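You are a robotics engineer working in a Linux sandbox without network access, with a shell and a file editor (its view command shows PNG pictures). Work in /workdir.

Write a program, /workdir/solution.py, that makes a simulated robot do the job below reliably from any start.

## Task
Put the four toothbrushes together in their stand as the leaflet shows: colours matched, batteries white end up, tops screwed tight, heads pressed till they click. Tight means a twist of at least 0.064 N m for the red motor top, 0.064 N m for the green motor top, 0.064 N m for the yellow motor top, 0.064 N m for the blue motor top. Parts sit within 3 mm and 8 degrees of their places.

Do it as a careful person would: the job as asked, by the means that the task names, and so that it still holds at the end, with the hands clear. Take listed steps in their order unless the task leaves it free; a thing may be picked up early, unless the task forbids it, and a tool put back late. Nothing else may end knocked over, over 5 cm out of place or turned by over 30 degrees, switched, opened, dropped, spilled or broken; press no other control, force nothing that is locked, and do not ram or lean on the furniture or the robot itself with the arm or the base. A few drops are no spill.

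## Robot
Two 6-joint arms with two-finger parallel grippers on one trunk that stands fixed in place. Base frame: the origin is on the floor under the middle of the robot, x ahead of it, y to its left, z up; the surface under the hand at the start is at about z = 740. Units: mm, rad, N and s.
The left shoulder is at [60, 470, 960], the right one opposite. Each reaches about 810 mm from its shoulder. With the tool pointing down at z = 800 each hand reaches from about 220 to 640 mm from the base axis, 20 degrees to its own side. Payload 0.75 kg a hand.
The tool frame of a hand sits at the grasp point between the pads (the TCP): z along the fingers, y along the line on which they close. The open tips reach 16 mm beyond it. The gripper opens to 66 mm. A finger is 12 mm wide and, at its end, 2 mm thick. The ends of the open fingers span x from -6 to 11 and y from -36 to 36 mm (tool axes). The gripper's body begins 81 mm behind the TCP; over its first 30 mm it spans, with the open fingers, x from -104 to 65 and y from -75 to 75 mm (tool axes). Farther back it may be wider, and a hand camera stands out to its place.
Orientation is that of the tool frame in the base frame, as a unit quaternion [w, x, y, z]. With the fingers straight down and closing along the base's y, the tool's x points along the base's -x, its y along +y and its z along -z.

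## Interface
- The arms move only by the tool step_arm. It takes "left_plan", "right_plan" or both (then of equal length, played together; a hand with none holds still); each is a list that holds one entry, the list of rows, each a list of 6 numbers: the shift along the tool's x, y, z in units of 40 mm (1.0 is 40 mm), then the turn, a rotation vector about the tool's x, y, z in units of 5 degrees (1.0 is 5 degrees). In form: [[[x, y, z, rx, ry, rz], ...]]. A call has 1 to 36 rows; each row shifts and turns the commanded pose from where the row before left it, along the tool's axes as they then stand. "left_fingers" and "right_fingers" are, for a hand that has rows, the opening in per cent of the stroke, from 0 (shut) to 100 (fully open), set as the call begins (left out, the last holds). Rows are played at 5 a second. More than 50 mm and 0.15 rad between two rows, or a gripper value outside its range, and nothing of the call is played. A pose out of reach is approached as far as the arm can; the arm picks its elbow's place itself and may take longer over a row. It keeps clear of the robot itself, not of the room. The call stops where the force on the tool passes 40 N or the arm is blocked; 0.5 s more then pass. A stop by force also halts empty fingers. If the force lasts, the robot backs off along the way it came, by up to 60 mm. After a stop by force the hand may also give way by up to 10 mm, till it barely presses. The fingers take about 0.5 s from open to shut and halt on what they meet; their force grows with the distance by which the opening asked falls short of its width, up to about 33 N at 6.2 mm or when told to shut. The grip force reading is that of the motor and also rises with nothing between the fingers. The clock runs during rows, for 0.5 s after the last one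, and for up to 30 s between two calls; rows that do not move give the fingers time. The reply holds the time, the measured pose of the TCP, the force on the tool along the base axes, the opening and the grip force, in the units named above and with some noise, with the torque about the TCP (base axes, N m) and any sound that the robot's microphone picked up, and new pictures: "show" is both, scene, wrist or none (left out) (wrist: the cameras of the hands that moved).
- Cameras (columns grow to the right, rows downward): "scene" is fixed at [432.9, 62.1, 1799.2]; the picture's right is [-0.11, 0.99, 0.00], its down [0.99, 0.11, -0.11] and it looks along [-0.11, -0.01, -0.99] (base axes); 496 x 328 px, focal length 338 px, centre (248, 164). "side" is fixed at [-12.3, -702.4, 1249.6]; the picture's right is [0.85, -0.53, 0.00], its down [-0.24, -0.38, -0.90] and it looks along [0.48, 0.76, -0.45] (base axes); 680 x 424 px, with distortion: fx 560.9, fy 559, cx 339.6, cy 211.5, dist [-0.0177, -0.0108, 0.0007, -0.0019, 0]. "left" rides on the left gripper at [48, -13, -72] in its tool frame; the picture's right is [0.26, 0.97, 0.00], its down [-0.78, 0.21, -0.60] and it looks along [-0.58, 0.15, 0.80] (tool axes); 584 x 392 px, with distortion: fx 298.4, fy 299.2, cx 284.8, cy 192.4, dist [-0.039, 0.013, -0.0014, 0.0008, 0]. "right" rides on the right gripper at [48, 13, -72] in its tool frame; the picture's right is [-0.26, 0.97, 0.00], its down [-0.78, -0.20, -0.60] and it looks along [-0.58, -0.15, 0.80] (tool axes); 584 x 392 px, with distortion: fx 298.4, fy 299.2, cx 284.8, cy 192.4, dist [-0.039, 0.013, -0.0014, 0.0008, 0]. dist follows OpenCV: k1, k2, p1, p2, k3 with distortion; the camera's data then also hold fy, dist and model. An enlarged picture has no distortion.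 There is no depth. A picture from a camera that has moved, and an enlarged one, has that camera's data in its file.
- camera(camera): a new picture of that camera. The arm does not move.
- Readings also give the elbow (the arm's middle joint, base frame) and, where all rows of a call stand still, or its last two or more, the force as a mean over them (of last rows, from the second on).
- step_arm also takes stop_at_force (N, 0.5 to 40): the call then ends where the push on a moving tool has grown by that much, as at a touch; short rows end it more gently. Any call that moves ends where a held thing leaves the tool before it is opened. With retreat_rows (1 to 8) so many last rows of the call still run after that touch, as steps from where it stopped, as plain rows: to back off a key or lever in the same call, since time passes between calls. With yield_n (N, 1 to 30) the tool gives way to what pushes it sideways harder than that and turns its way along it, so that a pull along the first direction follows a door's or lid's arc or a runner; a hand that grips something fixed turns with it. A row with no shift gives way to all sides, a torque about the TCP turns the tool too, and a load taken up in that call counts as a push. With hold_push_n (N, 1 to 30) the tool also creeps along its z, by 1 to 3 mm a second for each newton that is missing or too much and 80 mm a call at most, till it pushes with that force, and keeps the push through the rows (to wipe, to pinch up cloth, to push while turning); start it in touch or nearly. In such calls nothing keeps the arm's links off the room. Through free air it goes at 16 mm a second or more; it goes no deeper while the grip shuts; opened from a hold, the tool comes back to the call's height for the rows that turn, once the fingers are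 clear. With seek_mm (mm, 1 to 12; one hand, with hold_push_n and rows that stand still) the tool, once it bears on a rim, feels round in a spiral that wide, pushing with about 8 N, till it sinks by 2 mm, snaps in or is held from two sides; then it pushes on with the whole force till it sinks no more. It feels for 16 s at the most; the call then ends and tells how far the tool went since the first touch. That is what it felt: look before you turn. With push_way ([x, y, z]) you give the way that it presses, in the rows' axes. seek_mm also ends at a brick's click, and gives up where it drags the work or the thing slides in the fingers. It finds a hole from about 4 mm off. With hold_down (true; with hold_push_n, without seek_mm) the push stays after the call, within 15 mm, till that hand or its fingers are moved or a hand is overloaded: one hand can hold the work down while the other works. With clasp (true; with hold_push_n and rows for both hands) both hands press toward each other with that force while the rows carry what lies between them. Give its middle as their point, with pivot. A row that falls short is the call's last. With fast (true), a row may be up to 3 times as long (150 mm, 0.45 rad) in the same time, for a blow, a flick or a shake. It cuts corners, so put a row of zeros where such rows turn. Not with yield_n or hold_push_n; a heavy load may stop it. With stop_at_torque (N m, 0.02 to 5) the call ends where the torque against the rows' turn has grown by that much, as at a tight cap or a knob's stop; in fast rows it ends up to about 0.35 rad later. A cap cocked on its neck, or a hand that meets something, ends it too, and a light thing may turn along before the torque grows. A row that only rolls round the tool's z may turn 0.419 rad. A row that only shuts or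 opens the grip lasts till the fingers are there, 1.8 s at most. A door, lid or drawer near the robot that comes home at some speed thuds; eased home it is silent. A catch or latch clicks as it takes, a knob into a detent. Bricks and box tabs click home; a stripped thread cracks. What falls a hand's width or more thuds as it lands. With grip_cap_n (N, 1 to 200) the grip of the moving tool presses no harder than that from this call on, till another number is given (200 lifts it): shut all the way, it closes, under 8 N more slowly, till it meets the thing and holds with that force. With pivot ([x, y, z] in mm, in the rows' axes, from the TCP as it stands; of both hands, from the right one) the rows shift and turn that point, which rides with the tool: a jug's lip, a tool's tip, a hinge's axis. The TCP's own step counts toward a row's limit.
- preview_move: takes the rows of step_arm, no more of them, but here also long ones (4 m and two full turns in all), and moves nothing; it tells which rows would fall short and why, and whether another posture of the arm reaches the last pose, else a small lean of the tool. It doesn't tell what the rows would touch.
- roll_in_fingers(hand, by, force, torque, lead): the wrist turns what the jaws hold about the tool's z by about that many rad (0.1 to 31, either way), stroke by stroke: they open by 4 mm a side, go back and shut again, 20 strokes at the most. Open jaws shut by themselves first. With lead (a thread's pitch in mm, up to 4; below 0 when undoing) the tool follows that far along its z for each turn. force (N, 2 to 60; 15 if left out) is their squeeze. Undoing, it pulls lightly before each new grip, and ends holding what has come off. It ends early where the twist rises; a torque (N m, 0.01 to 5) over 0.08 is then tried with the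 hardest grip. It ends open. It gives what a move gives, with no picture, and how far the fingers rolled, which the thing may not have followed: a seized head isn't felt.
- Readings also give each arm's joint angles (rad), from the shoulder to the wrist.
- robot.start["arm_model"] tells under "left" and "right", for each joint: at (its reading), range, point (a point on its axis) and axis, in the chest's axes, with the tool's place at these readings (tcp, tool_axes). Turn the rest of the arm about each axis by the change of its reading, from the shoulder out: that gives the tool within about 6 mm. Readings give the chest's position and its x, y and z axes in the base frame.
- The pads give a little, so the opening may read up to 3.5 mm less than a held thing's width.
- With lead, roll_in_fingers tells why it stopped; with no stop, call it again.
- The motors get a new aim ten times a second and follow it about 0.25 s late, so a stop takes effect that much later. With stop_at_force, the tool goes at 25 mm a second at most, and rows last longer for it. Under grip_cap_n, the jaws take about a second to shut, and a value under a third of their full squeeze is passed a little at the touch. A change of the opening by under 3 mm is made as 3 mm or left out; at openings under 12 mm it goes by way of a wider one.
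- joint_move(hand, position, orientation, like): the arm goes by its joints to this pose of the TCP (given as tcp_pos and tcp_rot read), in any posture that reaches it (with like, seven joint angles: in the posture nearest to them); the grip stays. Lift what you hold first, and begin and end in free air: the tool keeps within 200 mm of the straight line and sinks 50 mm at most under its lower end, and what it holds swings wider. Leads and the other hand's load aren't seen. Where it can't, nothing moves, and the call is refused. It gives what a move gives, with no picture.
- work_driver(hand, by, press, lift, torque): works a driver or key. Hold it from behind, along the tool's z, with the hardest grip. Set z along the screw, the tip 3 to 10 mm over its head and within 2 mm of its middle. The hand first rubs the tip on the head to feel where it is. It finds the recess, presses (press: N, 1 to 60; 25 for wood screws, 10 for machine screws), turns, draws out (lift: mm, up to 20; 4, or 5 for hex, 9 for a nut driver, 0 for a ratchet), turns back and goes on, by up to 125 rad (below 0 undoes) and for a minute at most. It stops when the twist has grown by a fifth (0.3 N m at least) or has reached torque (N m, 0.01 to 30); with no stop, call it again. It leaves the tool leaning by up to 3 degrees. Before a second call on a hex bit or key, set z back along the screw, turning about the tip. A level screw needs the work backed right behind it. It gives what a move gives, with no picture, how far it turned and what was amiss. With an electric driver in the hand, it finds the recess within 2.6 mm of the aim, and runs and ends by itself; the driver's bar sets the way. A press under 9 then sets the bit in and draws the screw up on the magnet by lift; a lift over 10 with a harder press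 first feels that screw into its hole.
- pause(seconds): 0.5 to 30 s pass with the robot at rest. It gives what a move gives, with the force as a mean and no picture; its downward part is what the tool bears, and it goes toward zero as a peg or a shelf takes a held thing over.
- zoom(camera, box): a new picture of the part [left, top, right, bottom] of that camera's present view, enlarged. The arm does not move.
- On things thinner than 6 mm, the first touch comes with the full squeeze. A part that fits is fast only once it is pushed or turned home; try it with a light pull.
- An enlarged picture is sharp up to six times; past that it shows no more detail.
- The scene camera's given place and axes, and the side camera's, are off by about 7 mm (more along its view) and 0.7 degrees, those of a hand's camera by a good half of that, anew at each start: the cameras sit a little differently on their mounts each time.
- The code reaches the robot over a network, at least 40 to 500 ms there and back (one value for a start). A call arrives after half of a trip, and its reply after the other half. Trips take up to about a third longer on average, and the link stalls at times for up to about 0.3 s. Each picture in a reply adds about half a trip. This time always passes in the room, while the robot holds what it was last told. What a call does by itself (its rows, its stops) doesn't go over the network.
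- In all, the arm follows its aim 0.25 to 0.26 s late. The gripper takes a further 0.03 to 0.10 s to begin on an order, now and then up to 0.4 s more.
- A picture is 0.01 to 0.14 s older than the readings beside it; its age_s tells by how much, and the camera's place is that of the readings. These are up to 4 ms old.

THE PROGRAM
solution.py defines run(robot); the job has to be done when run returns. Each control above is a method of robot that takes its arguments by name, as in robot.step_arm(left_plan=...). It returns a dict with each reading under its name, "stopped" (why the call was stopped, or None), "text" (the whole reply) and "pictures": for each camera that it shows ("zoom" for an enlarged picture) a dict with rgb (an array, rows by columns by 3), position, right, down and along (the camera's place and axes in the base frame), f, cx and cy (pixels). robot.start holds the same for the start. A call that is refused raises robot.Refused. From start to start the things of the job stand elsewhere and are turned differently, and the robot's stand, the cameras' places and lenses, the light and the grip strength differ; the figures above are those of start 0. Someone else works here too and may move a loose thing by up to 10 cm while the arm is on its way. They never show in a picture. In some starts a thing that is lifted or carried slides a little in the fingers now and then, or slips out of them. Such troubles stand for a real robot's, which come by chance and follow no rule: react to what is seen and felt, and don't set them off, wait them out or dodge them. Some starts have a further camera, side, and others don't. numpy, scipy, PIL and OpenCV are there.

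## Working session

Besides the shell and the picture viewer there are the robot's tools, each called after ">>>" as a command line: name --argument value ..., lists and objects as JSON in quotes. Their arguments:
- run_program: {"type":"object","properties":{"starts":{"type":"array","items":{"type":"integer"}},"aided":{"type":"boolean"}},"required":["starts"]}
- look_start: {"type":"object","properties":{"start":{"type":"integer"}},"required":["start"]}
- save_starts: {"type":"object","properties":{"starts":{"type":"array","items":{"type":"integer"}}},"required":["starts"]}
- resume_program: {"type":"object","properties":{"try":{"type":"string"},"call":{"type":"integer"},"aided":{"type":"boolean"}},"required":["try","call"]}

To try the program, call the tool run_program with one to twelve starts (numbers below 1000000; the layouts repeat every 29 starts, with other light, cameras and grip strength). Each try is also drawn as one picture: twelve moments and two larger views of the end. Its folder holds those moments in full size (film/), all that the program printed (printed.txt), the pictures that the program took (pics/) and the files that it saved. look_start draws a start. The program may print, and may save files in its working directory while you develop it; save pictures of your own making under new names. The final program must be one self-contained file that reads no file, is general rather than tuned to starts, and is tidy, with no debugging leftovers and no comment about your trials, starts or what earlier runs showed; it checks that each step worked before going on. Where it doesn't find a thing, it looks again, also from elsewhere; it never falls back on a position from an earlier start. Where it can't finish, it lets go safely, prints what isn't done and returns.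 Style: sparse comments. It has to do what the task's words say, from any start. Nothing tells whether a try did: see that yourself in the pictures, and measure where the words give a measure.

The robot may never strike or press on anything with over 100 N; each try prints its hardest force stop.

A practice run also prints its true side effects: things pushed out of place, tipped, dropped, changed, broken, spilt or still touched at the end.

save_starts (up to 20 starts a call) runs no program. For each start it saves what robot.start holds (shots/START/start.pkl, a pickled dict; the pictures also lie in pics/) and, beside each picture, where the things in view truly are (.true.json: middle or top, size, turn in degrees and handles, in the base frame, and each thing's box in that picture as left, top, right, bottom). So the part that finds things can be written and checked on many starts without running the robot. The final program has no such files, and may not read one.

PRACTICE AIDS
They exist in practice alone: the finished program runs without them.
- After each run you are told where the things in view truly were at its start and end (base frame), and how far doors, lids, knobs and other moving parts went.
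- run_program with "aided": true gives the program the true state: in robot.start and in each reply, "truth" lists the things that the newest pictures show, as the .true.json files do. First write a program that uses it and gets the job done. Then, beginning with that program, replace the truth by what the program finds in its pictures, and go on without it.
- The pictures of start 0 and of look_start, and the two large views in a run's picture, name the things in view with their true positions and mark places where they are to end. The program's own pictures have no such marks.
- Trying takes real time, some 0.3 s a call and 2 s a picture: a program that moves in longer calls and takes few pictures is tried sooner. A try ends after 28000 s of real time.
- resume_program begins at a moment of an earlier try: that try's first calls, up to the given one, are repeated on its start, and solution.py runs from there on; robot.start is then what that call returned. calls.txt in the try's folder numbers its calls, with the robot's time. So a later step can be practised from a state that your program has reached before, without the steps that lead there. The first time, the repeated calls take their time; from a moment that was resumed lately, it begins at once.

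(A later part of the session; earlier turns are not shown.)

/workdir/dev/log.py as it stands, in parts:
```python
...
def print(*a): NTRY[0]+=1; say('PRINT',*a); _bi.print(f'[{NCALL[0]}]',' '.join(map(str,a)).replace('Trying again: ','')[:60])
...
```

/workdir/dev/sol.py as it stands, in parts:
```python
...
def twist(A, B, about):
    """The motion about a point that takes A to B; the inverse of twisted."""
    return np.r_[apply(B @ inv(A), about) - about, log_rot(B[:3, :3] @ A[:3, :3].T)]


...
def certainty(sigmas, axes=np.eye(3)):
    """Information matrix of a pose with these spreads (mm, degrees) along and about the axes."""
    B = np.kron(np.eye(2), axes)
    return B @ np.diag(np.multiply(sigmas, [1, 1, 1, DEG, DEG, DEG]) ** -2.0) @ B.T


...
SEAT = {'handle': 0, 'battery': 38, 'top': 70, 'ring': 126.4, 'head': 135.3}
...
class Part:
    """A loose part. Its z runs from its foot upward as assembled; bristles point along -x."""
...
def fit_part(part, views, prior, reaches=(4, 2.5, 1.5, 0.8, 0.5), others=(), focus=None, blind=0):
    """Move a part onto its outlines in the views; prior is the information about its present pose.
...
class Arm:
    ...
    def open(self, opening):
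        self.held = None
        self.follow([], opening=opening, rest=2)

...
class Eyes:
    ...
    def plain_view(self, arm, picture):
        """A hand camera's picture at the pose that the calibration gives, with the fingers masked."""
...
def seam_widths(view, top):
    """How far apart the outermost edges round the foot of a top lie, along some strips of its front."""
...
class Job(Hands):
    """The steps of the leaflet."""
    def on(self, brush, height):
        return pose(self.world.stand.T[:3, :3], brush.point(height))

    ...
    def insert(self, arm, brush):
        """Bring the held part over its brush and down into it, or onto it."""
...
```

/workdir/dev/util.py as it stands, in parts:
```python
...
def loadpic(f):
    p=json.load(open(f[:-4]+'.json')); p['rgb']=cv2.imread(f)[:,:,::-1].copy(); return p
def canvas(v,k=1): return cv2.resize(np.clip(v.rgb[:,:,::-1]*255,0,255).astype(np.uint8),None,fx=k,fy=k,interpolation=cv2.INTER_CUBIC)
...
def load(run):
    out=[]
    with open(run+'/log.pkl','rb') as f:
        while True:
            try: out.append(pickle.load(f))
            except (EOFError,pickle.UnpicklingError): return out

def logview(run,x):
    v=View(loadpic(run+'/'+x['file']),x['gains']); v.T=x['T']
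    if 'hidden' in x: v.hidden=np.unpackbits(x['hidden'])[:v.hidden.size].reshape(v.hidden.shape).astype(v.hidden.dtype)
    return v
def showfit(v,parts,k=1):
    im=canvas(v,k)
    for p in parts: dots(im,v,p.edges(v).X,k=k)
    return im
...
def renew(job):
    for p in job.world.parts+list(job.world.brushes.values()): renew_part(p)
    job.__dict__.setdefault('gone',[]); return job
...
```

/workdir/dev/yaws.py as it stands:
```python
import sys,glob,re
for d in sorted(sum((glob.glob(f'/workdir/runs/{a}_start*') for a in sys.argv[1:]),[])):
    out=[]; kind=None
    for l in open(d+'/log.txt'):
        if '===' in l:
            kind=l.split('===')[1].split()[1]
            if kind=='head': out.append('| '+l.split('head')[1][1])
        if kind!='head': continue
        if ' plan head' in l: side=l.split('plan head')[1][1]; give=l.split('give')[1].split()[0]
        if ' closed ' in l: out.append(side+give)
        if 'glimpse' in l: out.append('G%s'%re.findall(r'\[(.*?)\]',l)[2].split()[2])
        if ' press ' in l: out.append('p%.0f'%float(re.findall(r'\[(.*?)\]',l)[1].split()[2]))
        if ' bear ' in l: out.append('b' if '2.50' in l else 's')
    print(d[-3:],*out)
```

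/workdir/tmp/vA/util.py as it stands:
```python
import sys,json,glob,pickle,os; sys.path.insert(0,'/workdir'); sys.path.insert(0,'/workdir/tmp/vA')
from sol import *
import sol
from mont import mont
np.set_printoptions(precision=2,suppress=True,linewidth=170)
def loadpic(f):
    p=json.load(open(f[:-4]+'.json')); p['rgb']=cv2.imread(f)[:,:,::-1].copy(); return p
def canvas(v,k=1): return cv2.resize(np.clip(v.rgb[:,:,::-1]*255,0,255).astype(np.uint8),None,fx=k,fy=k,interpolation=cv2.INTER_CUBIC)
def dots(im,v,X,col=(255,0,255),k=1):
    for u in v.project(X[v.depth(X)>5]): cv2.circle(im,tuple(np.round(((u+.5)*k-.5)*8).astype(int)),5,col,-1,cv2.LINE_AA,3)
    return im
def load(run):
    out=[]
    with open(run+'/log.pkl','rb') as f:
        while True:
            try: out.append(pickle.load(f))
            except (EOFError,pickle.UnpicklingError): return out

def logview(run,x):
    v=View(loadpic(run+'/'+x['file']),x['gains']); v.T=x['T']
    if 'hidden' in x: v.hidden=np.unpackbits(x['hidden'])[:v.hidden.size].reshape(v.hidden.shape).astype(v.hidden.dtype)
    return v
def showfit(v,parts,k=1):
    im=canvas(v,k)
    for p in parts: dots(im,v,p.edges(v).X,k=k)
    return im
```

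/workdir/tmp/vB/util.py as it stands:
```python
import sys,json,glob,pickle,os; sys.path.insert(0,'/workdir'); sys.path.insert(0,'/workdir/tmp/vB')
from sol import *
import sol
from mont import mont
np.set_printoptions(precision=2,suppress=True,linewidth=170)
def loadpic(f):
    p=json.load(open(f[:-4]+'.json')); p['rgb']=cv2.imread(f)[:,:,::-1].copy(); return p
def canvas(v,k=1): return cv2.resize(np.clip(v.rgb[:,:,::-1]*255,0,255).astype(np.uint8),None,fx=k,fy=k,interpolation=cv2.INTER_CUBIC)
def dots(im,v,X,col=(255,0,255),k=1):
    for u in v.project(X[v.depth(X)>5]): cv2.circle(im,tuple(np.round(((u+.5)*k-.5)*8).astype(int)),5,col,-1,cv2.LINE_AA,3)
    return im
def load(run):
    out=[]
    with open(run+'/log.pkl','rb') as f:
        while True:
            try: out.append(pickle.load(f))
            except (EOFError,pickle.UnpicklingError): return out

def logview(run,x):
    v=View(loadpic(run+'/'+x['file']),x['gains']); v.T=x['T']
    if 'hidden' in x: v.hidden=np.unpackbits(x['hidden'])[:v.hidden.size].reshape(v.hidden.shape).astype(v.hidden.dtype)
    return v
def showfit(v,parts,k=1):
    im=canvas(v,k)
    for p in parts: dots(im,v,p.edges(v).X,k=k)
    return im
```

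>>> run_program --starts '[176,177,178,179,180,181,182,183,184,185,186,187]'

```text
start 176: the program ran to its end; ended at 2012 s after 844 calls; force stops 0; side effects: none; picture: runs/044_start176/film.png
truly, at the start (base frame, mm): red brush handle middle [521.0, 360.0, 790.0], turned 94.0 degrees; purple battery middle [388.0, 392.0, 765.0], turned 10.0 degrees; green brush handle middle [476.0, 307.0, 790.0], turned -101.0 degrees; purple battery middle [349.0, 279.0, 775.0], turned 162.0 degrees; green name ring middle [430.0, 392.0, 744.0], turned -71.0 degrees; yellow brush handle middle [476.0, -116.0, 790.0], turned -81.0 degrees; purple battery middle [327.0, 21.0, 775.0], turned -50.0 degrees; blue brush handle middle [455.0, -237.0, 790.0], turned -90.0 degrees; purple battery middle [360.0, -228.0, 775.0], turned -136.0 degrees; blue name ring middle [357.0, -184.0, 754.0], turned 80.0 degrees; red motor top middle [577.0, 341.0, 753.0], turned -63.0 degrees; white brush head middle [513.0, 233.0, 784.0], turned -90.0 degrees; green motor top middle [455.0, 233.0, 790.0], turned -90.0 degrees; white brush head middle [513.0, 293.0, 784.0], turned -90.0 degrees; yellow motor top middle [505.0, -261.0, 763.0], turned -174.0 degrees; white brush head middle [513.0, -117.0, 784.0], turned -90.0 degrees
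truly, at the end (base frame, mm): red brush handle middle [435.0, 153.0, 798.0], turned -72.0 degrees; purple battery middle [435.0, 153.0, 821.0], turned -157.0 degrees; red name ring middle [435.0, 154.0, 889.0], turned 39.0 degrees; green brush handle middle [434.0, 91.0, 798.0], turned 65.0 degrees; purple battery middle [434.0, 91.0, 821.0], turned 10.0 degrees; green name ring middle [435.0, 91.0, 889.0], turned -34.0 degrees; yellow brush handle middle [435.0, 29.0, 798.0], turned -120.0 degrees; purple battery middle [435.0, 29.0, 821.0], turned -123.0 degrees; yellow name ring middle [435.0, 28.0, 889.0], turned 80.0 degrees; blue brush handle middle [435.0, -33.0, 798.0], turned -89.0 degrees; purple battery middle [436.0, -33.0, 821.0], turned -41.0 degrees; blue name ring middle [435.0, -34.0, 889.0], turned -57.0 degrees; red motor top middle [435.0, 153.0, 868.0], turned 64.0 degrees; white brush head middle [433.0, 91.0, 928.0], turned -91.0 degrees; green motor top middle [434.0, 91.0, 868.0], turned -61.0 degrees; white brush head middle [434.0, 153.0, 927.0], turned -91.0 degrees
[842] All four toothbrushes are put together.

start 177: the program ran to its end; ended at 2076 s after 863 calls; force stops 0; side effects: none; picture: runs/044_start177/film.png
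truly, at the start (base frame, mm): red brush handle middle [455.0, 343.0, 790.0], turned -90.0 degrees; purple battery middle [346.0, 374.0, 775.0], turned 90.0 degrees; red name ring middle [306.0, 343.0, 754.0], turned -113.0 degrees; green brush handle middle [454.0, 285.0, 790.0], turned 59.0 degrees; purple battery middle [296.0, 426.0, 765.0], turned -155.0 degrees; green name ring middle [291.0, 230.0, 744.0], turned 134.0 degrees; yellow brush handle middle [457.0, -69.0, 790.0], turned 52.0 degrees; purple battery middle [331.0, 81.0, 775.0], turned -116.0 degrees; yellow name ring middle [352.0, 29.0, 754.0], turned 133.0 degrees; blue brush handle middle [455.0, -187.0, 790.0], turned -90.0 degrees; purple battery middle [365.0, -214.0, 775.0], turned 41.0 degrees; blue name ring middle [323.0, -10.0, 754.0], turned 140.0 degrees; red motor top middle [610.0, 367.0, 753.0], turned 62.0 degrees; white brush head middle [513.0, 283.0, 784.0], turned -90.0 degrees; green motor top middle [497.0, 391.0, 763.0], turned -100.0 degrees; white brush head middle [513.0, 343.0, 784.0], turned -90.0 degrees
truly, at the end (base frame, mm): red brush handle middle [433.0, 201.0, 798.0], turned 163.0 degrees; purple battery middle [434.0, 138.0, 821.0], turned -66.0 degrees; red name ring middle [433.0, 201.0, 889.0], turned -25.0 degrees; green brush handle middle [433.0, 138.0, 798.0], turned -116.0 degrees; purple battery middle [433.0, 200.0, 821.0], turned 49.0 degrees; green name ring middle [433.0, 138.0, 889.0], turned -55.0 degrees; yellow brush handle middle [433.0, 77.0, 798.0], turned -121.0 degrees; purple battery middle [433.0, 76.0, 821.0], turned -113.0 degrees; yellow name ring middle [433.0, 76.0, 889.0], turned 27.0 degrees; blue brush handle middle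 [434.0, 15.0, 798.0], turned -123.0 degrees; purple battery middle [434.0, 15.0, 821.0], turned 142.0 degrees; blue name ring middle [435.0, 16.0, 889.0], turned -26.0 degrees; red motor top middle [433.0, 201.0, 868.0], turned -30.0 degrees; white brush head middle [432.0, 138.0, 927.0], turned -89.0 degrees; green motor top middle [433.0, 138.0, 868.0], turned 51.0 degrees; white brush head middle [431.0, 201.0, 928.0], turned -89.0 degrees
[631] the straight way is out of reach.
[861] All four toothbrushes are put together.

start 178: the program ran to its end; ended at 1895 s after 836 calls; force stops 0; side effects: none; picture: runs/044_start178/film.png
truly, at the start (base frame, mm): red brush handle middle [517.0, 376.0, 790.0], turned -95.0 degrees; purple battery middle [421.0, 340.0, 775.0], turned 165.0 degrees; red name ring middle [352.0, 398.0, 744.0], turned -148.0 degrees; green brush handle middle [455.0, 353.0, 790.0], turned -90.0 degrees; purple battery middle [293.0, -37.0, 765.0], turned -101.0 degrees; green name ring middle [409.0, 391.0, 749.0], turned 118.0 degrees; yellow brush handle middle [455.0, -132.0, 790.0], turned 0.0 degrees; purple battery middle [370.0, -279.0, 765.0], turned 122.0 degrees; yellow name ring middle [387.0, -206.0, 754.0], turned 79.0 degrees; blue brush handle middle [608.0, -185.0, 780.0], turned 78.0 degrees; purple battery middle [350.0, -103.0, 775.0], turned -55.0 degrees; blue name ring middle [294.0, 14.0, 744.0], turned 106.0 degrees; red motor top middle [585.0, 337.0, 753.0], turned 66.0 degrees; white brush head middle [513.0, 233.0, 784.0], turned -90.0 degrees; green motor top middle [512.0, 334.0, 763.0], turned 126.0 degrees; white brush head middle [513.0, 293.0, 784.0], turned -90.0 degrees
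truly, at the end (base frame, mm): red brush handle middle [434.0, 152.0, 798.0], turned 53.0 degrees; purple battery middle [434.0, 152.0, 821.0], turned 34.0 degrees; red name ring middle [434.0, 153.0, 889.0], turned -88.0 degrees; green brush handle middle [435.0, 91.0, 798.0], turned 67.0 degrees; purple battery middle [435.0, 91.0, 821.0], turned -114.0 degrees; green name ring middle [435.0, 91.0, 889.0], turned -6.0 degrees; yellow brush handle middle [435.0, 28.0, 798.0], turned -21.0 degrees; purple battery middle [435.0, -34.0, 821.0], turned 146.0 degrees; yellow name ring middle [436.0, 29.0, 889.0], turned -10.0 degrees; blue brush handle middle [435.0, -34.0, 798.0], turned -54.0 degrees; purple battery middle [435.0, 28.0, 821.0], turned 115.0 degrees; blue name ring middle [435.0, -34.0, 889.0], turned 158.0 degrees; red motor top middle [434.0, 152.0, 868.0], turned -29.0 degrees; white brush head middle [434.0, 91.0, 927.0], turned -90.0 degrees; green motor top middle [435.0, 91.0, 868.0], turned 87.0 degrees; white brush head middle [433.0, 152.0, 927.0], turned -89.0 degrees
[72] the blue handle is not in its place.
[397] the foot of the red top is not seen.
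[834] All four toothbrushes are put together.

start 179: the program ran to its end; ended at 1890 s after 845 calls; force stops 0; side effects: none; picture: runs/044_start179/film.png
truly, at the start (base frame, mm): red brush handle middle [455.0, 293.0, 790.0], turned -90.0 degrees; purple battery middle [390.0, 351.0, 775.0], turned 71.0 degrees; red name ring middle [329.0, 187.0, 754.0], turned 79.0 degrees; green brush handle middle [584.0, 336.0, 780.0], turned 56.0 degrees; purple battery middle [355.0, 275.0, 775.0], turned -173.0 degrees; green name ring middle [290.0, 342.0, 744.0], turned 89.0 degrees; yellow brush handle middle [568.0, -181.0, 780.0], turned -109.0 degrees; purple battery middle [338.0, -2.0, 775.0], turned -130.0 degrees; yellow name ring middle [413.0, -185.0, 754.0], turned -3.0 degrees; blue brush handle middle [594.0, -229.0, 780.0], turned 161.0 degrees; purple battery middle [421.0, -230.0, 775.0], turned 78.0 degrees; blue name ring middle [398.0, -278.0, 744.0], turned -32.0 degrees; red motor top middle [486.0, 422.0, 753.0], turned 89.0 degrees; white brush head middle [513.0, 233.0, 784.0], turned -90.0 degrees; green motor top middle [455.0, 233.0, 790.0], turned -90.0 degrees; white brush head middle [513.0, 293.0, 784.0], turned -90.0 degrees
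truly, at the end (base frame, mm): red brush handle middle [435.0, 152.0, 798.0], turned 141.0 degrees; purple battery middle [435.0, 152.0, 821.0], turned -46.0 degrees; red name ring middle [435.0, 153.0, 889.0], turned 95.0 degrees; green brush handle middle [434.0, 90.0, 798.0], turned -138.0 degrees; purple battery middle [434.0, 90.0, 821.0], turned 35.0 degrees; green name ring middle [434.0, 91.0, 889.0], turned -160.0 degrees; yellow brush handle middle [434.0, 28.0, 798.0], turned -147.0 degrees; purple battery middle [434.0, 28.0, 821.0], turned 118.0 degrees; yellow name ring middle [434.0, 28.0, 889.0], turned -108.0 degrees; blue brush handle middle [434.0, -35.0, 798.0], turned 8.0 degrees; purple battery middle [434.0, -35.0, 821.0], turned -124.0 degrees; blue name ring middle [434.0, -35.0, 889.0], turned -74.0 degrees; red motor top middle [435.0, 152.0, 868.0], turned 115.0 degrees; white brush head middle [432.0, 90.0, 927.0], turned -91.0 degrees; green motor top middle [434.0, 90.0, 868.0], turned -141.0 degrees; white brush head middle [434.0, 152.0, 927.0], turned -91.0 degrees
[843] All four toothbrushes are put together.

start 180: the program ran to its end; ended at 2361 s after 983 calls; force stops 0; side effects: none; picture: runs/044_start180/film.png
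truly, at the start (base frame, mm): red brush handle middle [613.0, 262.0, 780.0], turned 166.0 degrees; purple battery middle [362.0, -53.0, 775.0], turned -99.0 degrees; red name ring middle [439.0, 298.0, 754.0], turned -101.0 degrees; green brush handle middle [526.0, 297.0, 790.0], turned -123.0 degrees; purple battery middle [387.0, 176.0, 775.0], turned 63.0 degrees; green name ring middle [439.0, 340.0, 749.0], turned 25.0 degrees; yellow brush handle middle [637.0, -286.0, 780.0], turned -45.0 degrees; purple battery middle [363.0, -11.0, 775.0], turned -97.0 degrees; yellow name ring middle [360.0, -225.0, 754.0], turned -55.0 degrees; blue brush handle middle [505.0, -287.0, 790.0], turned -90.0 degrees; purple battery middle [321.0, 17.0, 747.0], turned 93.0 degrees; blue name ring middle [488.0, -241.0, 754.0], turned -140.0 degrees; red motor top middle [614.0, 313.0, 753.0], turned -87.0 degrees; white brush head middle [563.0, 183.0, 784.0], turned -90.0 degrees; green motor top middle [504.0, 194.0, 763.0], turned 93.0 degrees; white brush head middle [563.0, 243.0, 784.0], turned -90.0 degrees
truly, at the end (base frame, mm): red brush handle middle [486.0, 101.0, 798.0], turned -11.0 degrees; purple battery middle [485.0, -85.0, 821.0], turned 97.0 degrees; red name ring middle [486.0, 101.0, 889.0], turned 33.0 degrees; green brush handle middle [485.0, 40.0, 798.0], turned 100.0 degrees; purple battery middle [487.0, 101.0, 821.0], turned -6.0 degrees; green name ring middle [485.0, 40.0, 889.0], turned -84.0 degrees; yellow brush handle middle [486.0, -23.0, 798.0], turned -65.0 degrees; purple battery middle [486.0, -23.0, 821.0], turned 124.0 degrees; yellow name ring middle [487.0, -23.0, 889.0], turned 179.0 degrees; blue brush handle middle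 [486.0, -85.0, 798.0], turned 171.0 degrees; purple battery middle [485.0, 40.0, 821.0], turned 89.0 degrees; blue name ring middle [485.0, -85.0, 889.0], turned 139.0 degrees; red motor top middle [486.0, 101.0, 868.0], turned 55.0 degrees; white brush head middle [484.0, 40.0, 927.0], turned -90.0 degrees; green motor top middle [485.0, 40.0, 868.0], turned 109.0 degrees; white brush head middle [485.0, 101.0, 927.0], turned -87.0 degrees
[981] All four toothbrushes are put together.

start 181: the program ran to its end; ended at 2317 s after 921 calls; force stops 0; side effects: none; picture: runs/044_start181/film.png
truly, at the start (base frame, mm): red brush handle middle [405.0, 343.0, 790.0], turned -90.0 degrees; purple battery middle [263.0, 353.0, 775.0], turned 102.0 degrees; red name ring middle [284.0, 196.0, 754.0], turned 152.0 degrees; green brush handle middle [373.0, 493.0, 753.0], turned -176.0 degrees; purple battery middle [334.0, 313.0, 775.0], turned 28.0 degrees; green name ring middle [256.0, 267.0, 754.0], turned -47.0 degrees; yellow brush handle middle [422.0, -112.0, 790.0], turned -73.0 degrees; purple battery middle [269.0, -224.0, 765.0], turned 34.0 degrees; yellow name ring middle [353.0, -229.0, 744.0], turned -71.0 degrees; blue brush handle middle [527.0, -159.0, 780.0], turned 139.0 degrees; purple battery middle [370.0, -158.0, 775.0], turned 88.0 degrees; blue name ring middle [288.0, 43.0, 754.0], turned -69.0 degrees; red motor top middle [438.0, 402.0, 763.0], turned 118.0 degrees; white brush head middle [463.0, 283.0, 784.0], turned -90.0 degrees; green motor top middle [538.0, 376.0, 753.0], turned 139.0 degrees; white brush head middle [463.0, 343.0, 784.0], turned -90.0 degrees
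truly, at the end (base frame, mm): red brush handle middle [383.0, 203.0, 798.0], turned 123.0 degrees; purple battery middle [383.0, 203.0, 821.0], turned -74.0 degrees; red name ring middle [383.0, 203.0, 889.0], turned -85.0 degrees; green brush handle middle [384.0, 141.0, 798.0], turned 28.0 degrees; purple battery middle [385.0, 141.0, 821.0], turned -115.0 degrees; green name ring middle [385.0, 142.0, 889.0], turned 92.0 degrees; yellow brush handle middle [385.0, 79.0, 798.0], turned -95.0 degrees; yellow name ring middle [384.0, 80.0, 889.0], turned -126.0 degrees; blue brush handle middle [385.0, 17.0, 798.0], turned 9.0 degrees; purple battery middle [385.0, 79.0, 821.0], turned -136.0 degrees; blue name ring middle [385.0, 17.0, 889.0], turned 29.0 degrees; red motor top middle [383.0, 203.0, 868.0], turned -68.0 degrees; white brush head middle [383.0, 141.0, 927.0], turned -88.0 degrees; green motor top middle [384.0, 141.0, 868.0], turned 80.0 degrees; white brush head middle [382.0, 203.0, 927.0], turned -90.0 degrees; yellow motor top middle [385.0, 79.0, 868.0], turned 112.0 degrees
[155] the yellow handle does not go in.
[318] stopped in row 4 (right hand): the held thing left the tool;
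[919] All four toothbrushes are put together.

start 182: the program ran to its end; ended at 2277 s after 1025 calls; force stops 0; side effects: none; picture: runs/044_start182/film.png
truly, at the start (base frame, mm): red brush handle middle [514.0, 290.0, 790.0], turned -139.0 degrees; purple battery middle [374.0, 116.0, 775.0], turned 21.0 degrees; red name ring middle [342.0, 11.0, 748.0], turned 88.0 degrees; green brush handle middle [650.0, 257.0, 753.0], turned 94.0 degrees; purple battery middle [479.0, 346.0, 765.0], turned -29.0 degrees; green name ring middle [386.0, -36.0, 754.0], turned -12.0 degrees; yellow brush handle middle [654.0, -234.0, 780.0], turned -52.0 degrees; purple battery middle [395.0, -298.0, 775.0], turned 69.0 degrees; yellow name ring middle [382.0, -73.0, 754.0], turned 147.0 degrees; blue brush handle middle [505.0, -287.0, 790.0], turned -90.0 degrees; purple battery middle [387.0, 51.0, 775.0], turned -166.0 degrees; blue name ring middle [359.0, -326.0, 744.0], turned 175.0 degrees; red motor top middle [554.0, 356.0, 753.0], turned 106.0 degrees; white brush head middle [563.0, 183.0, 784.0], turned -90.0 degrees; green motor top middle [505.0, 183.0, 790.0], turned -90.0 degrees; white brush head middle [563.0, 243.0, 784.0], turned -90.0 degrees
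truly, at the end (base frame, mm): red brush handle middle [486.0, 103.0, 798.0], turned 92.0 degrees; purple battery middle [486.0, 42.0, 821.0], turned -16.0 degrees; red name ring middle [486.0, 104.0, 889.0], turned -6.0 degrees; green brush handle middle [486.0, 42.0, 798.0], turned 73.0 degrees; purple battery middle [486.0, 104.0, 821.0], turned 77.0 degrees; green name ring middle [486.0, 41.0, 889.0], turned -3.0 degrees; yellow brush handle middle [485.0, -22.0, 798.0], turned -151.0 degrees; purple battery middle [486.0, -83.0, 821.0], turned 95.0 degrees; yellow name ring middle [484.0, -22.0, 889.0], turned 117.0 degrees; blue brush handle middle [486.0, -83.0, 798.0], turned 156.0 degrees; purple battery middle [485.0, -22.0, 821.0], turned 44.0 degrees; blue name ring middle [486.0, -83.0, 889.0], turned -31.0 degrees; red motor top middle [486.0, 103.0, 868.0], turned -3.0 degrees; white brush head middle [485.0, 42.0, 928.0], turned -90.0 degrees; green motor top middle [486.0, 42.0, 868.0], turned 119.0 degrees; white brush head middle [485.0, 103.0, 927.0], turned -90.0 degrees
[1023] All four toothbrushes are put together.

start 183: the program ran to its end; ended at 2164 s after 975 calls; force stops 0; side effects: none; picture: runs/044_start183/film.png
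truly, at the start (base frame, mm): red brush handle middle [621.0, 260.0, 780.0], turned 76.0 degrees; purple battery middle [367.0, 92.0, 775.0], turned 84.0 degrees; red name ring middle [370.0, 124.0, 754.0], turned 158.0 degrees; green brush handle middle [505.0, 303.0, 790.0], turned -90.0 degrees; purple battery middle [412.0, 265.0, 775.0], turned 35.0 degrees; green name ring middle [339.0, 12.0, 748.0], turned 62.0 degrees; yellow brush handle middle [505.0, -227.0, 790.0], turned -90.0 degrees; purple battery middle [379.0, -264.0, 775.0], turned 173.0 degrees; yellow name ring middle [435.0, -263.0, 754.0], turned -150.0 degrees; blue brush handle middle [518.0, -169.0, 790.0], turned -136.0 degrees; purple battery middle [404.0, -304.0, 775.0], turned 114.0 degrees; blue name ring middle [370.0, 54.0, 754.0], turned 74.0 degrees; red motor top middle [553.0, 278.0, 763.0], turned -153.0 degrees; white brush head middle [563.0, 183.0, 784.0], turned -90.0 degrees; green motor top middle [510.0, 237.0, 763.0], turned 164.0 degrees; white brush head middle [563.0, 243.0, 784.0], turned -90.0 degrees
truly, at the end (base frame, mm): red brush handle middle [485.0, 102.0, 798.0], turned -92.0 degrees; purple battery middle [485.0, 41.0, 821.0], turned -114.0 degrees; red name ring middle [484.0, 102.0, 889.0], turned -122.0 degrees; green brush handle middle [485.0, 41.0, 798.0], turned -19.0 degrees; purple battery middle [485.0, 102.0, 821.0], turned -27.0 degrees; green name ring middle [484.0, 40.0, 889.0], turned -73.0 degrees; yellow brush handle middle [486.0, -22.0, 798.0], turned -108.0 degrees; purple battery middle [486.0, -23.0, 821.0], turned -60.0 degrees; yellow name ring middle [486.0, -23.0, 889.0], turned 111.0 degrees; blue brush handle middle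 [486.0, -84.0, 798.0], turned 67.0 degrees; purple battery middle [486.0, -84.0, 821.0], turned -140.0 degrees; blue name ring middle [486.0, -83.0, 889.0], turned 53.0 degrees; red motor top middle [485.0, 102.0, 868.0], turned 33.0 degrees; white brush head middle [483.0, 41.0, 927.0], turned -91.0 degrees; green motor top middle [485.0, 41.0, 868.0], turned 61.0 degrees; white brush head middle [483.0, 102.0, 928.0], turned -89.0 degrees
[973] All four toothbrushes are put together.

start 184: the program ran to its end; ended at 2159 s after 820 calls; force stops 0; side effects: none; picture: runs/044_start184/film.png
truly, at the start (base frame, mm): red brush handle middle [369.0, 382.0, 753.0], turned -173.0 degrees; purple battery middle [300.0, 153.0, 775.0], turned -155.0 degrees; red name ring middle [275.0, 289.0, 754.0], turned -116.0 degrees; green brush handle middle [405.0, 303.0, 790.0], turned -90.0 degrees; purple battery middle [344.0, 302.0, 775.0], turned -67.0 degrees; green name ring middle [294.0, 59.0, 754.0], turned 66.0 degrees; yellow brush handle middle [405.0, -227.0, 790.0], turned -90.0 degrees; purple battery middle [274.0, -76.0, 775.0], turned -100.0 degrees; yellow name ring middle [308.0, -280.0, 754.0], turned -104.0 degrees; blue brush handle middle [564.0, -290.0, 780.0], turned -3.0 degrees; purple battery middle [263.0, -211.0, 775.0], turned 47.0 degrees; blue name ring middle [328.0, -238.0, 754.0], turned -161.0 degrees; red motor top middle [558.0, 293.0, 753.0], turned 77.0 degrees; white brush head middle [463.0, 183.0, 784.0], turned -90.0 degrees; green motor top middle [505.0, 354.0, 753.0], turned 77.0 degrees; white brush head middle [463.0, 243.0, 784.0], turned -90.0 degrees
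truly, at the end (base frame, mm): red brush handle middle [386.0, 100.0, 798.0], turned -67.0 degrees; purple battery middle [386.0, 37.0, 821.0], turned -179.0 degrees; red name ring middle [386.0, 99.0, 889.0], turned 123.0 degrees; green brush handle middle [386.0, 37.0, 798.0], turned 91.0 degrees; purple battery middle [386.0, 100.0, 821.0], turned 140.0 degrees; green name ring middle [386.0, 37.0, 889.0], turned -28.0 degrees; yellow brush handle middle [385.0, -25.0, 798.0], turned 76.0 degrees; purple battery middle [385.0, -25.0, 821.0], turned 33.0 degrees; yellow name ring middle [385.0, -25.0, 889.0], turned 64.0 degrees; blue brush handle middle [385.0, -86.0, 798.0], turned -109.0 degrees; purple battery middle [385.0, -86.0, 821.0], turned 139.0 degrees; blue name ring middle [385.0, -86.0, 889.0], turned -145.0 degrees; red motor top middle [386.0, 100.0, 868.0], turned 52.0 degrees; white brush head middle [384.0, 37.0, 927.0], turned -91.0 degrees; green motor top middle [386.0, 37.0, 868.0], turned 68.0 degrees; white brush head middle [384.0, 100.0, 927.0], turned -89.0 degrees
[404] the foot of the red top is not seen.
[818] All four toothbrushes are put together.

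start 185: the program ran to its end; ended at 2143 s after 863 calls; force stops 0; side effects: none; picture: runs/044_start185/film.png
truly, at the start (base frame, mm): red brush handle middle [614.0, 305.0, 780.0], turned -163.0 degrees; purple battery middle [307.0, -22.0, 775.0], turned 92.0 degrees; red name ring middle [314.0, 397.0, 744.0], turned 127.0 degrees; green brush handle middle [449.0, 454.0, 753.0], turned -1.0 degrees; purple battery middle [322.0, 91.0, 775.0], turned -130.0 degrees; green name ring middle [293.0, 40.0, 744.0], turned 164.0 degrees; yellow brush handle middle [454.0, -152.0, 790.0], turned 105.0 degrees; purple battery middle [336.0, -201.0, 775.0], turned -168.0 degrees; yellow name ring middle [330.0, -250.0, 754.0], turned -8.0 degrees; blue brush handle middle [585.0, -206.0, 780.0], turned 140.0 degrees; purple battery middle [328.0, -111.0, 775.0], turned 83.0 degrees; blue name ring middle [343.0, 1.0, 754.0], turned -55.0 degrees; red motor top middle [562.0, 323.0, 753.0], turned -86.0 degrees; white brush head middle [513.0, 233.0, 784.0], turned -90.0 degrees; green motor top middle [455.0, 233.0, 790.0], turned -90.0 degrees; white brush head middle [513.0, 293.0, 784.0], turned -90.0 degrees
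truly, at the end (base frame, mm): red brush handle middle [436.0, 151.0, 798.0], turned 120.0 degrees; purple battery middle [435.0, 90.0, 821.0], turned -10.0 degrees; red name ring middle [436.0, 151.0, 889.0], turned 166.0 degrees; green brush handle middle [434.0, 90.0, 798.0], turned -113.0 degrees; purple battery middle [436.0, 151.0, 821.0], turned 124.0 degrees; green name ring middle [434.0, 90.0, 889.0], turned 103.0 degrees; yellow brush handle middle [435.0, 28.0, 798.0], turned 99.0 degrees; purple battery middle [434.0, -34.0, 821.0], turned -51.0 degrees; yellow name ring middle [435.0, 28.0, 889.0], turned -130.0 degrees; blue brush handle middle [434.0, -34.0, 798.0], turned 19.0 degrees; purple battery middle [435.0, 29.0, 821.0], turned -116.0 degrees; blue name ring middle [434.0, -35.0, 889.0], turned -53.0 degrees; red motor top middle [436.0, 151.0, 868.0], turned 59.0 degrees; white brush head middle [433.0, 90.0, 927.0], turned -91.0 degrees; green motor top middle [434.0, 90.0, 868.0], turned -77.0 degrees; white brush head middle [434.0, 151.0, 927.0], turned -90.0 degrees
[742] the head is not in its place.
[861] All four toothbrushes are put together.

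start 186: the program ran to its end; ended at 2300 s after 934 calls; force stops 0; side effects: none; picture: runs/044_start186/film.png
truly, at the start (base frame, mm): red brush handle middle [506.0, 317.0, 790.0], turned 121.0 degrees; purple battery middle [354.0, -40.0, 775.0], turned 160.0 degrees; red name ring middle [338.0, -8.0, 754.0], turned 165.0 degrees; green brush handle middle [455.0, 180.0, 790.0], turned -36.0 degrees; purple battery middle [405.0, 347.0, 765.0], turned -150.0 degrees; green name ring middle [427.0, 239.0, 754.0], turned -164.0 degrees; yellow brush handle middle [468.0, -295.0, 790.0], turned 127.0 degrees; purple battery middle [324.0, -283.0, 775.0], turned -27.0 degrees; yellow name ring middle [416.0, -305.0, 754.0], turned 133.0 degrees; blue brush handle middle [523.0, -303.0, 790.0], turned 96.0 degrees; purple battery middle [329.0, -131.0, 775.0], turned 151.0 degrees; blue name ring middle [291.0, -25.0, 748.0], turned 90.0 degrees; red motor top middle [582.0, 266.0, 753.0], turned -5.0 degrees; white brush head middle [513.0, 183.0, 784.0], turned -90.0 degrees; green motor top middle [609.0, 293.0, 753.0], turned 166.0 degrees; white brush head middle [513.0, 243.0, 784.0], turned -90.0 degrees
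truly, at the end (base frame, mm): red brush handle middle [435.0, 102.0, 798.0], turned -57.0 degrees; purple battery middle [434.0, 40.0, 821.0], turned 30.0 degrees; red name ring middle [436.0, 102.0, 889.0], turned -177.0 degrees; green brush handle middle [434.0, 40.0, 798.0], turned 148.0 degrees; purple battery middle [436.0, 102.0, 821.0], turned 87.0 degrees; green name ring middle [434.0, 39.0, 889.0], turned 13.0 degrees; yellow brush handle middle [435.0, -23.0, 798.0], turned -169.0 degrees; purple battery middle [435.0, -84.0, 821.0], turned 55.0 degrees; yellow name ring middle [436.0, -23.0, 889.0], turned -54.0 degrees; blue brush handle middle [434.0, -84.0, 798.0], turned 12.0 degrees; purple battery middle [435.0, -23.0, 821.0], turned -29.0 degrees; blue name ring middle [434.0, -84.0, 889.0], turned -17.0 degrees; red motor top middle [435.0, 102.0, 868.0], turned 178.0 degrees; white brush head middle [432.0, 40.0, 928.0], turned -90.0 degrees; green motor top middle [434.0, 40.0, 868.0], turned 40.0 degrees; white brush head middle [434.0, 102.0, 927.0], turned -90.0 degrees
[813] the head is not in its place.
[932] All four toothbrushes are put together.

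start 187: the program ran to its end; ended at 2356 s after 890 calls; force stops 0; side effects: none; picture: runs/044_start187/film.png
truly, at the start (base frame, mm): red brush handle middle [529.0, 361.0, 790.0], turned -64.0 degrees; purple battery middle [399.0, 337.0, 775.0], turned 176.0 degrees; red name ring middle [292.0, 203.0, 744.0], turned 20.0 degrees; green brush handle middle [455.0, 318.0, 790.0], turned 22.0 degrees; purple battery middle [356.0, 261.0, 775.0], turned 57.0 degrees; green name ring middle [294.0, -10.0, 748.0], turned -90.0 degrees; yellow brush handle middle [473.0, -182.0, 790.0], turned 50.0 degrees; purple battery middle [297.0, 115.0, 765.0], turned 74.0 degrees; yellow name ring middle [332.0, -64.0, 754.0], turned 85.0 degrees; blue brush handle middle [560.0, -249.0, 780.0], turned 145.0 degrees; purple battery middle [309.0, -222.0, 775.0], turned -166.0 degrees; blue name ring middle [423.0, -226.0, 754.0], turned 90.0 degrees; red motor top middle [592.0, 378.0, 753.0], turned 118.0 degrees; white brush head middle [513.0, 233.0, 784.0], turned -90.0 degrees; green motor top middle [600.0, 307.0, 753.0], turned 33.0 degrees; white brush head middle [513.0, 293.0, 784.0], turned -90.0 degrees
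truly, at the end (base frame, mm): red brush handle middle [435.0, 152.0, 798.0], turned 88.0 degrees; purple battery middle [435.0, 152.0, 821.0], turned 43.0 degrees; red name ring middle [435.0, 152.0, 889.0], turned 158.0 degrees; green brush handle middle [435.0, 90.0, 798.0], turned -145.0 degrees; purple battery middle [435.0, 90.0, 821.0], turned 74.0 degrees; green name ring middle [435.0, 90.0, 889.0], turned 9.0 degrees; yellow brush handle middle [435.0, 28.0, 798.0], turned 18.0 degrees; purple battery middle [436.0, 27.0, 821.0], turned 111.0 degrees; yellow name ring middle [435.0, 29.0, 889.0], turned 89.0 degrees; blue brush handle middle [436.0, -34.0, 798.0], turned 68.0 degrees; purple battery middle [436.0, -34.0, 821.0], turned -53.0 degrees; blue name ring middle [436.0, -34.0, 889.0], turned -32.0 degrees; red motor top middle [435.0, 152.0, 868.0], turned -37.0 degrees; white brush head middle [434.0, 90.0, 927.0], turned -90.0 degrees; green motor top middle [435.0, 90.0, 868.0], turned 119.0 degrees; white brush head middle [434.0, 152.0, 928.0], turned -90.0 degrees
[666] the red ring is not where it was.
[888] All four toothbrushes are put together.
```

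```bash
cd /workdir; ls runs/044_start178/pics | wc -l; cat > tmp/sum.sh <<'E'
for d in /workdir/runs/$1_*; do echo -n "${d: -3} snaps $(grep -c 'heard:.*snap' $d/log.txt) thud $(grep -c 'heard:.*thud' $d/log.txt) crack $(grep -c 'crack' $d/log.txt) bug $(grep -c 'BUG' $d/log.txt) :"; awk '/=== tighten/{printf " |"} /top z/{for(i=1;i<=NF;i++) if($i=="z") printf " %s",$(i+1)}' $d/log.txt; echo; done
E
bash tmp/sum.sh 044; cd dev; python3 yaws.py 044; cd ..; for a in "178 385 412" "184 392 418"; do set -- $a; echo "--- $1"; ./lv 044_start$1 $2 $3 "view\|draw way" | cut -c1-170; done
```

```text
444
176 snaps 4 thud 0 crack 0 bug 0 : | 0.18 0.16 | 0.16 0.20 | 0.20 0.20 | 0.20 0.18
177 snaps 4 thud 0 crack 0 bug 0 : | 0.24 0.16 | 0.24 0.24 | 0.20 0.20 | 0.20 0.18
178 snaps 4 thud 0 crack 0 bug 0 : | 0.20 0.20 | | 0.20 0.20 | 0.20 0.20 | 0.24 0.20
179 snaps 4 thud 0 crack 0 bug 0 : | 0.20 0.20 | 0.24 0.20 | 0.20 0.18 | 0.20 0.20
180 snaps 4 thud 0 crack 0 bug 0 : | 0.20 0.20 | 0.24 0.24 | 0.28 0.28 | 0.24 0.20
181 snaps 4 thud 0 crack 0 bug 0 : | 0.20 0.20 | 0.28 0.24 | 0.20 0.16 | 0.16 0.18
182 snaps 4 thud 0 crack 0 bug 0 : | 0.20 0.18 | 0.20 0.16 | 0.20 0.16 | 0.48 0.20 0.20
183 snaps 4 thud 0 crack 0 bug 0 : | 0.20 0.20 | 0.18 0.10 | 0.26 0.20 | 0.56 0.20 0.20
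184 snaps 4 thud 0 crack 0 bug 0 : | 0.20 0.18 | | 0.20 0.22 | 0.20 0.20 | 0.18 0.20
185 snaps 4 thud 0 crack 0 bug 0 : | 0.24 0.16 | 0.24 0.20 | 0.20 0.16 | 0.44 0.20 0.20
186 snaps 4 thud 0 crack 0 bug 0 : | 0.20 0.16 | 0.20 0.20 | 0.20 0.20 | 0.20 0.20
187 snaps 4 thud 0 crack 0 bug 0 : | 0.20 0.20 | 0.22 0.22 | 0.20 0.16 | 0.20 0.20
176 | b r20 b p-11 G-0.7 | r l0 b p-11 G-1.2 | g l10 b p-10 G-1. | y r30 b p-9 G-1.
177 | b r20 b p-8 G-1.9 | r l0 b p-10 G0. | g l0 b p-10 G0.1 | y r50 b p-11 G-0.5
178 | b r20 b b p-9 G-1.4 | r l0 b b p-10 G-0.6 | g l10 b p-10 G-1.6 | y r30 b p-10 G-0.
179 | b r20 b p-10 G-1.2 | r l0 b p-10 G-1.1 | g l10 b p-10 G-0.9 | y r30 b p-11 G0.3
180 | b r20 b p-11 G-0.4 | r l10 b b p-12 G2.8 | g l20 b p-9 G0.2 | y r30 b p-10 G0.5
181 | b r20 b p-9 G-0.6 | r l0 b p-11 G-0.7 | g l0 b p-11 G0.7 | y r30 b p-8 G-1.
182 | b r20 b p-10 G-1.3 | r l10 b p-9 G-1.5 | g l20 b p-10 G-1.4 | y r30 b b b b p-11 G-1.2
183 | b r10 b p-10 G-1.4 | r l10 b p-9 G-0.6 | g l20 b b p-11 G-1.7 | y r30 b b p-11 G-0.3
184 | b r0 b p-11 G0.7 | r l0 b p-10 G-0.1 | g l10 b p-10 G-1.4 | y r10 b p-10 G0.8
185 | b r20 b p-18 G-4.6 G-2.2 | b G-4.8 r40 p-4 G1.3 | r l0 b p-10 G-0. | g l10 b b p-11 G-1.3 | y r30 b p-10 G-0.9
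186 | b r10 b p-18 G-1.7 G1.1 | b G-1.8 r30 p-4 G-1.1 | r l10 b p-10 G-1.9 | g l10 b p-10 G-1.1 | y r20 b b p-11 G0.9
187 | b r20 b p-10 G-0.9 | r l0 b p-9 G-1. | g l10 b p-9 G-1.1 | y r30 b p-7 G-1.5
--- 178
[386 959s]  settle [-0.2 -0.9  2.2] n 1 bend 1.31
[387 960s]  closed 24.70 33.20
[390 974s]  bear 3  moved [ 1.  -2.5 -2. ] F [2.2, -2.9, 6.8] Tq [0.31, 0.21, 0.1]
[392 977s] === tighten red brush
[392 977s]  hold left 60 63.00 turn 50 45.00 6.67
[393 986s]  align left [ 0.2 -0.  -0.4] [0.83]
[394 988s]  settle [-0.5  0.9  0.8] n 1 bend 1.42
[395 989s]  settle [-0.3  0.4  1. ] n 1 bend 1.42
[396 991s]  closed 24.50 33.10
[397 991s]   !! seam the foot of the red top is not seen
[397 991s]  !! tighten the foot of the red top is not seen
[397 991s] PRINT Trying again: the foot of the red top is not seen.
[397 991s] let_go
[399 994s] === tighten red brush
[399 994s]  hold left 60 63.00 turn 50 45.00 6.67
[400 998s]  align left [-0.5  0.2 -0.5] [0.85]
[401 1000s]  settle [-0.8  0.1  0.2] n 1 bend 1.42
[405 1005s]  settle [1.8 0.5 2.1] n 4 bend 1.42
[406 1006s]  closed 24.50 32.70
[407 1006s]  top z 0.20 [0.62] 
[408 1012s]  align right [ 1.3 -0.2  0.3] [0.82]
[411 1016s]  settle [ 0.5 -3.   4.6] n 3 bend 0.78
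[412 1017s]  settle [-0.4  0.6  2.8] n 1 bend 0.57
--- 184
[393 1109s]  settle [0.4 0.4 0.6] n 1 bend 1.35
[394 1111s]  closed 24.40 33.30
[397 1125s]  bear 3  moved [ 1.  -1.9 -2.1] F [2.8, -2.4, 4.4] Tq [0.24, 0.01, 0.01]
[399 1129s] === tighten red brush
[399 1129s]  hold left 60 63.00 turn 30 45.00 5.77
[400 1144s]  align left [-0.4  0.2 -0.4] [0.85]
[401 1146s]  settle [-0.4  1.3  1.7] n 1 bend 1.51
[402 1148s]  settle [-1.   0.2 -0.2] n 1 bend 1.50
[403 1150s]  closed 24.80 32.90
[404 1150s]   !! seam the foot of the red top is not seen
[404 1150s]  !! tighten the foot of the red top is not seen
[404 1150s] PRINT Trying again: the foot of the red top is not seen.
[404 1150s] let_go
[406 1153s] === tighten red brush
[406 1153s]  hold left 60 63.00 turn 30 45.00 5.77
[407 1164s]  align left [-0.5  0.2 -0.5] [0.83]
[408 1166s]  settle [-1.  -0.4  0.3] n 1 bend 1.51
[410 1169s]  settle [ 0.7 -0.3 -0.2] n 2 bend 1.51
[411 1171s]  closed 24.80 32.80
[412 1171s]  top z 0.20 [0.46] 
[413 1177s]  align right [-0.1 -0.2 -0.2] [0.83]
[416 1182s]  settle [ 0.6 -2.6  4.8] n 3 bend 0.82
[417 1183s]  settle [-0.6  0.6  1.4] n 1 bend 0.73
[418 1186s]  closed 25.20 12.60
```

```bash
cd /workdir/dev; export OMP_NUM_THREADS=1 OPENBLAS_NUM_THREADS=1; cat > ../tmp/seam3.py <<'E'
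import sys; sys.path.insert(0,'/workdir/dev')
from util import *
import re,collections
ims=[]; S=collections.defaultdict(list)
for run in sorted(glob.glob('/workdir/runs/044_*')):
    txt=open(run+'/log.txt').read()
    holds=[(int(m[1]),m[2],m[3]) for m in re.finditer(r'\[(\d+) \d+s\] +hold \w+ (\S+) (\S+)',txt)]
    L=load(run)
    for x in L:
        if x['kind']=='fit' and x['tag']=='topz':
            v=logview(run,x); h=[h for h in holds if h[0]<x['n']][-1]
            S[h[1:]].append(len(seam_widths(v,x['parts'][0])))
            if (run[-3:],x['n']) in(('178',407),('184',412)):
                im=canvas(v); im[v.hidden>0]=im[v.hidden>0]//2+np.uint8([0,60,0]); ims.append(im)
        if x['kind']=='call' and (run[-3:],x['n']) in(('178',397),('184',404)): ims.append(cv2.imread(run+'/pics/'+x['file']))
for k,v in sorted(S.items()): print(k,sorted(v))
cv2.imwrite('/workdir/tmp/m.png',np.vstack([np.hstack(ims[:2]),np.hstack(ims[2:])]))
E
python3 ../tmp/seam3.py
```

```text
('60', '63.00') [10, 10, 10, 10, 10, 10, 10, 10, 10, 10, 10, 10, 10, 10, 10, 10, 10, 10, 10, 10, 10, 10, 10, 10, 10, 10, 10, 10, 10, 10]
('65', '62.23') [10, 10, 10, 10, 10, 10]
('70', '49.42') [10, 10, 10, 10, 10, 10, 10, 10, 10]
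('70', '61.42') [10, 10, 10, 10, 10, 10, 10, 10, 10, 10, 10, 10, 10, 10, 10, 10, 10, 10, 10, 10, 10, 10, 10, 10, 10, 10, 10, 10, 10, 10, 10, 10, 10, 10, 10, 10, 10, 10, 10, 10, 10, 10, 10]
('75', '60.59') [10, 10, 10, 10, 10, 10, 10]
('85', '58.87') [10, 10, 10, 10]
```

View /workdir/tmp/m.png

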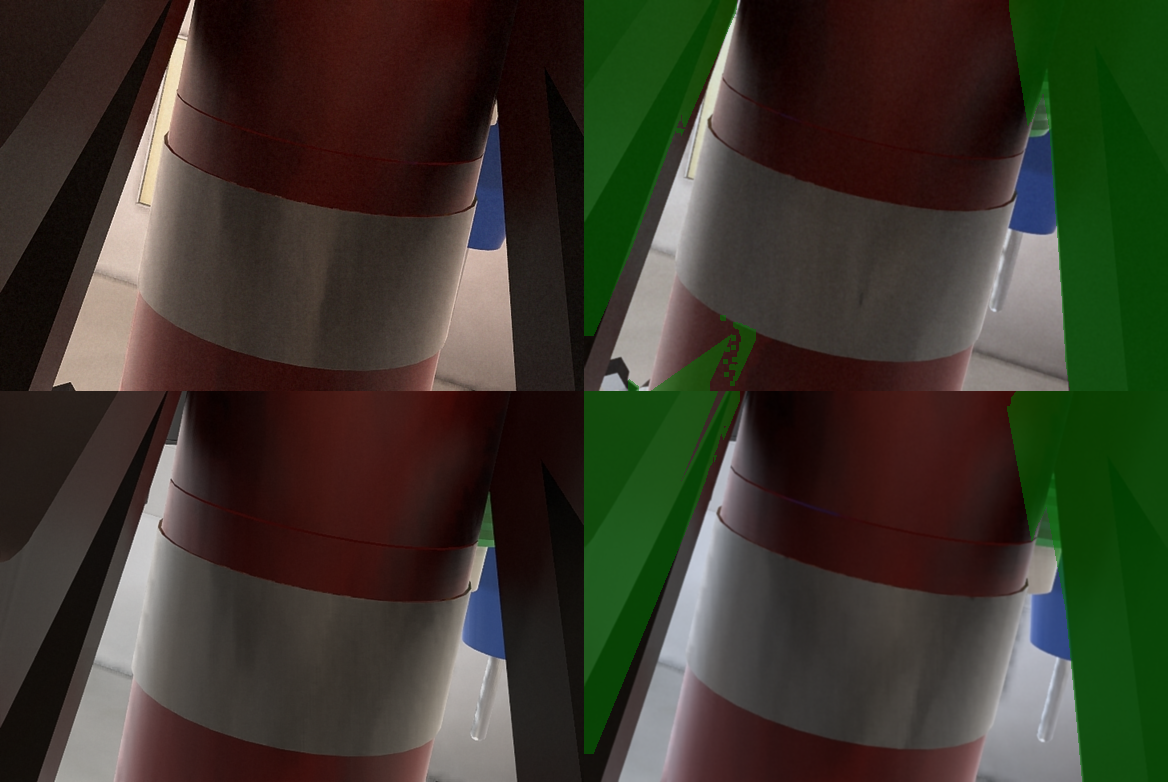

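```bash
cd /workdir/dev; export OMP_NUM_THREADS=1 OPENBLAS_NUM_THREADS=1; cat > ../tmp/seam4.py <<'E'
import sys; sys.path.insert(0,'/workdir/dev')
from util import *
import re
def cases():
  for run in sorted(glob.glob('/workdir/runs/044_*')):
    txt=open(run+'/log.txt').read(); L={x['n']:x for x in load(run) if x['kind']=='call'}
    for m in re.finditer(r'\[(\d+) \d+s\] === tighten (\w+).*\n.*hold (\w+)(?:.*\n)*?.*nudge \[(.*?)\]\n.*align \w+ \[(.*?)\].*\n(?:.*\n)*?\[(\d+) \d+s\] +(top z|!! seam)',txt):
        s,n=int(m[1]),int(m[6])
        if n-s>14: continue
        job=Job.__new__(Job); job.__dict__.update(pickle.load(open(f'{run}/state_{s}.pkl','rb'))); renew(job)
        job.link.readings=L[n-1]['r']; a=job.arms[m[3]=='right']; a.nudge=np.array(m[4].split(),float)+np.array(m[5].split(),float)
        v=job.eyes.plain_view(a,loadpic(run+'/pics/'+L[n]['file'])); b=job.world.brushes[m[2]]
        yield run[-3:],n,m[7],v,Part('top',b.colour,job.on(b,SEAT['top']))
if __name__=='__main__':
  ims=[]
  for S,n,res,v,top in cases():
    T=top.T; sh=fit_part(top,[v],certainty([1,1,4,.5,.5,1]),(6,3,1.5,.8,.5)); w=seam_widths(v,top)
    if sh<.55 or res!='top z':
        print(S,n,top,res,round(sh,2),twist(T,top.T,T[:3,3])[:3],len(w),np.median(w).round(2)); ims.append(showfit(v,[top]))
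  cv2.imwrite('/workdir/tmp/m.png',cv2.resize(np.hstack(ims[:4]),None,fx=.6,fy=.6))
E
python3 ../tmp/seam4.py
```

```text
177 405 red top top z 0.35 [ 1.99  2.98 -1.05] 10 0.24
178 397 red top !! seam 0.2 [ 2.7   3.72 -1.47] 10 0.2
181 431 blue top top z 0.48 [ 1.71  0.08 -1.77] 10 0.2
181 510 red top top z 0.41 [-2.17 -1.7   1.08] 10 0.28
184 404 red top !! seam 0.2 [ 3.02  3.58 -1.45] 10 0.2
184 412 red top top z 0.47 [ 0.63  1.85 -0.93] 10 0.2
187 313 blue top top z 0.34 [ 1.4  -2.6  -2.08] 10 0.2
```

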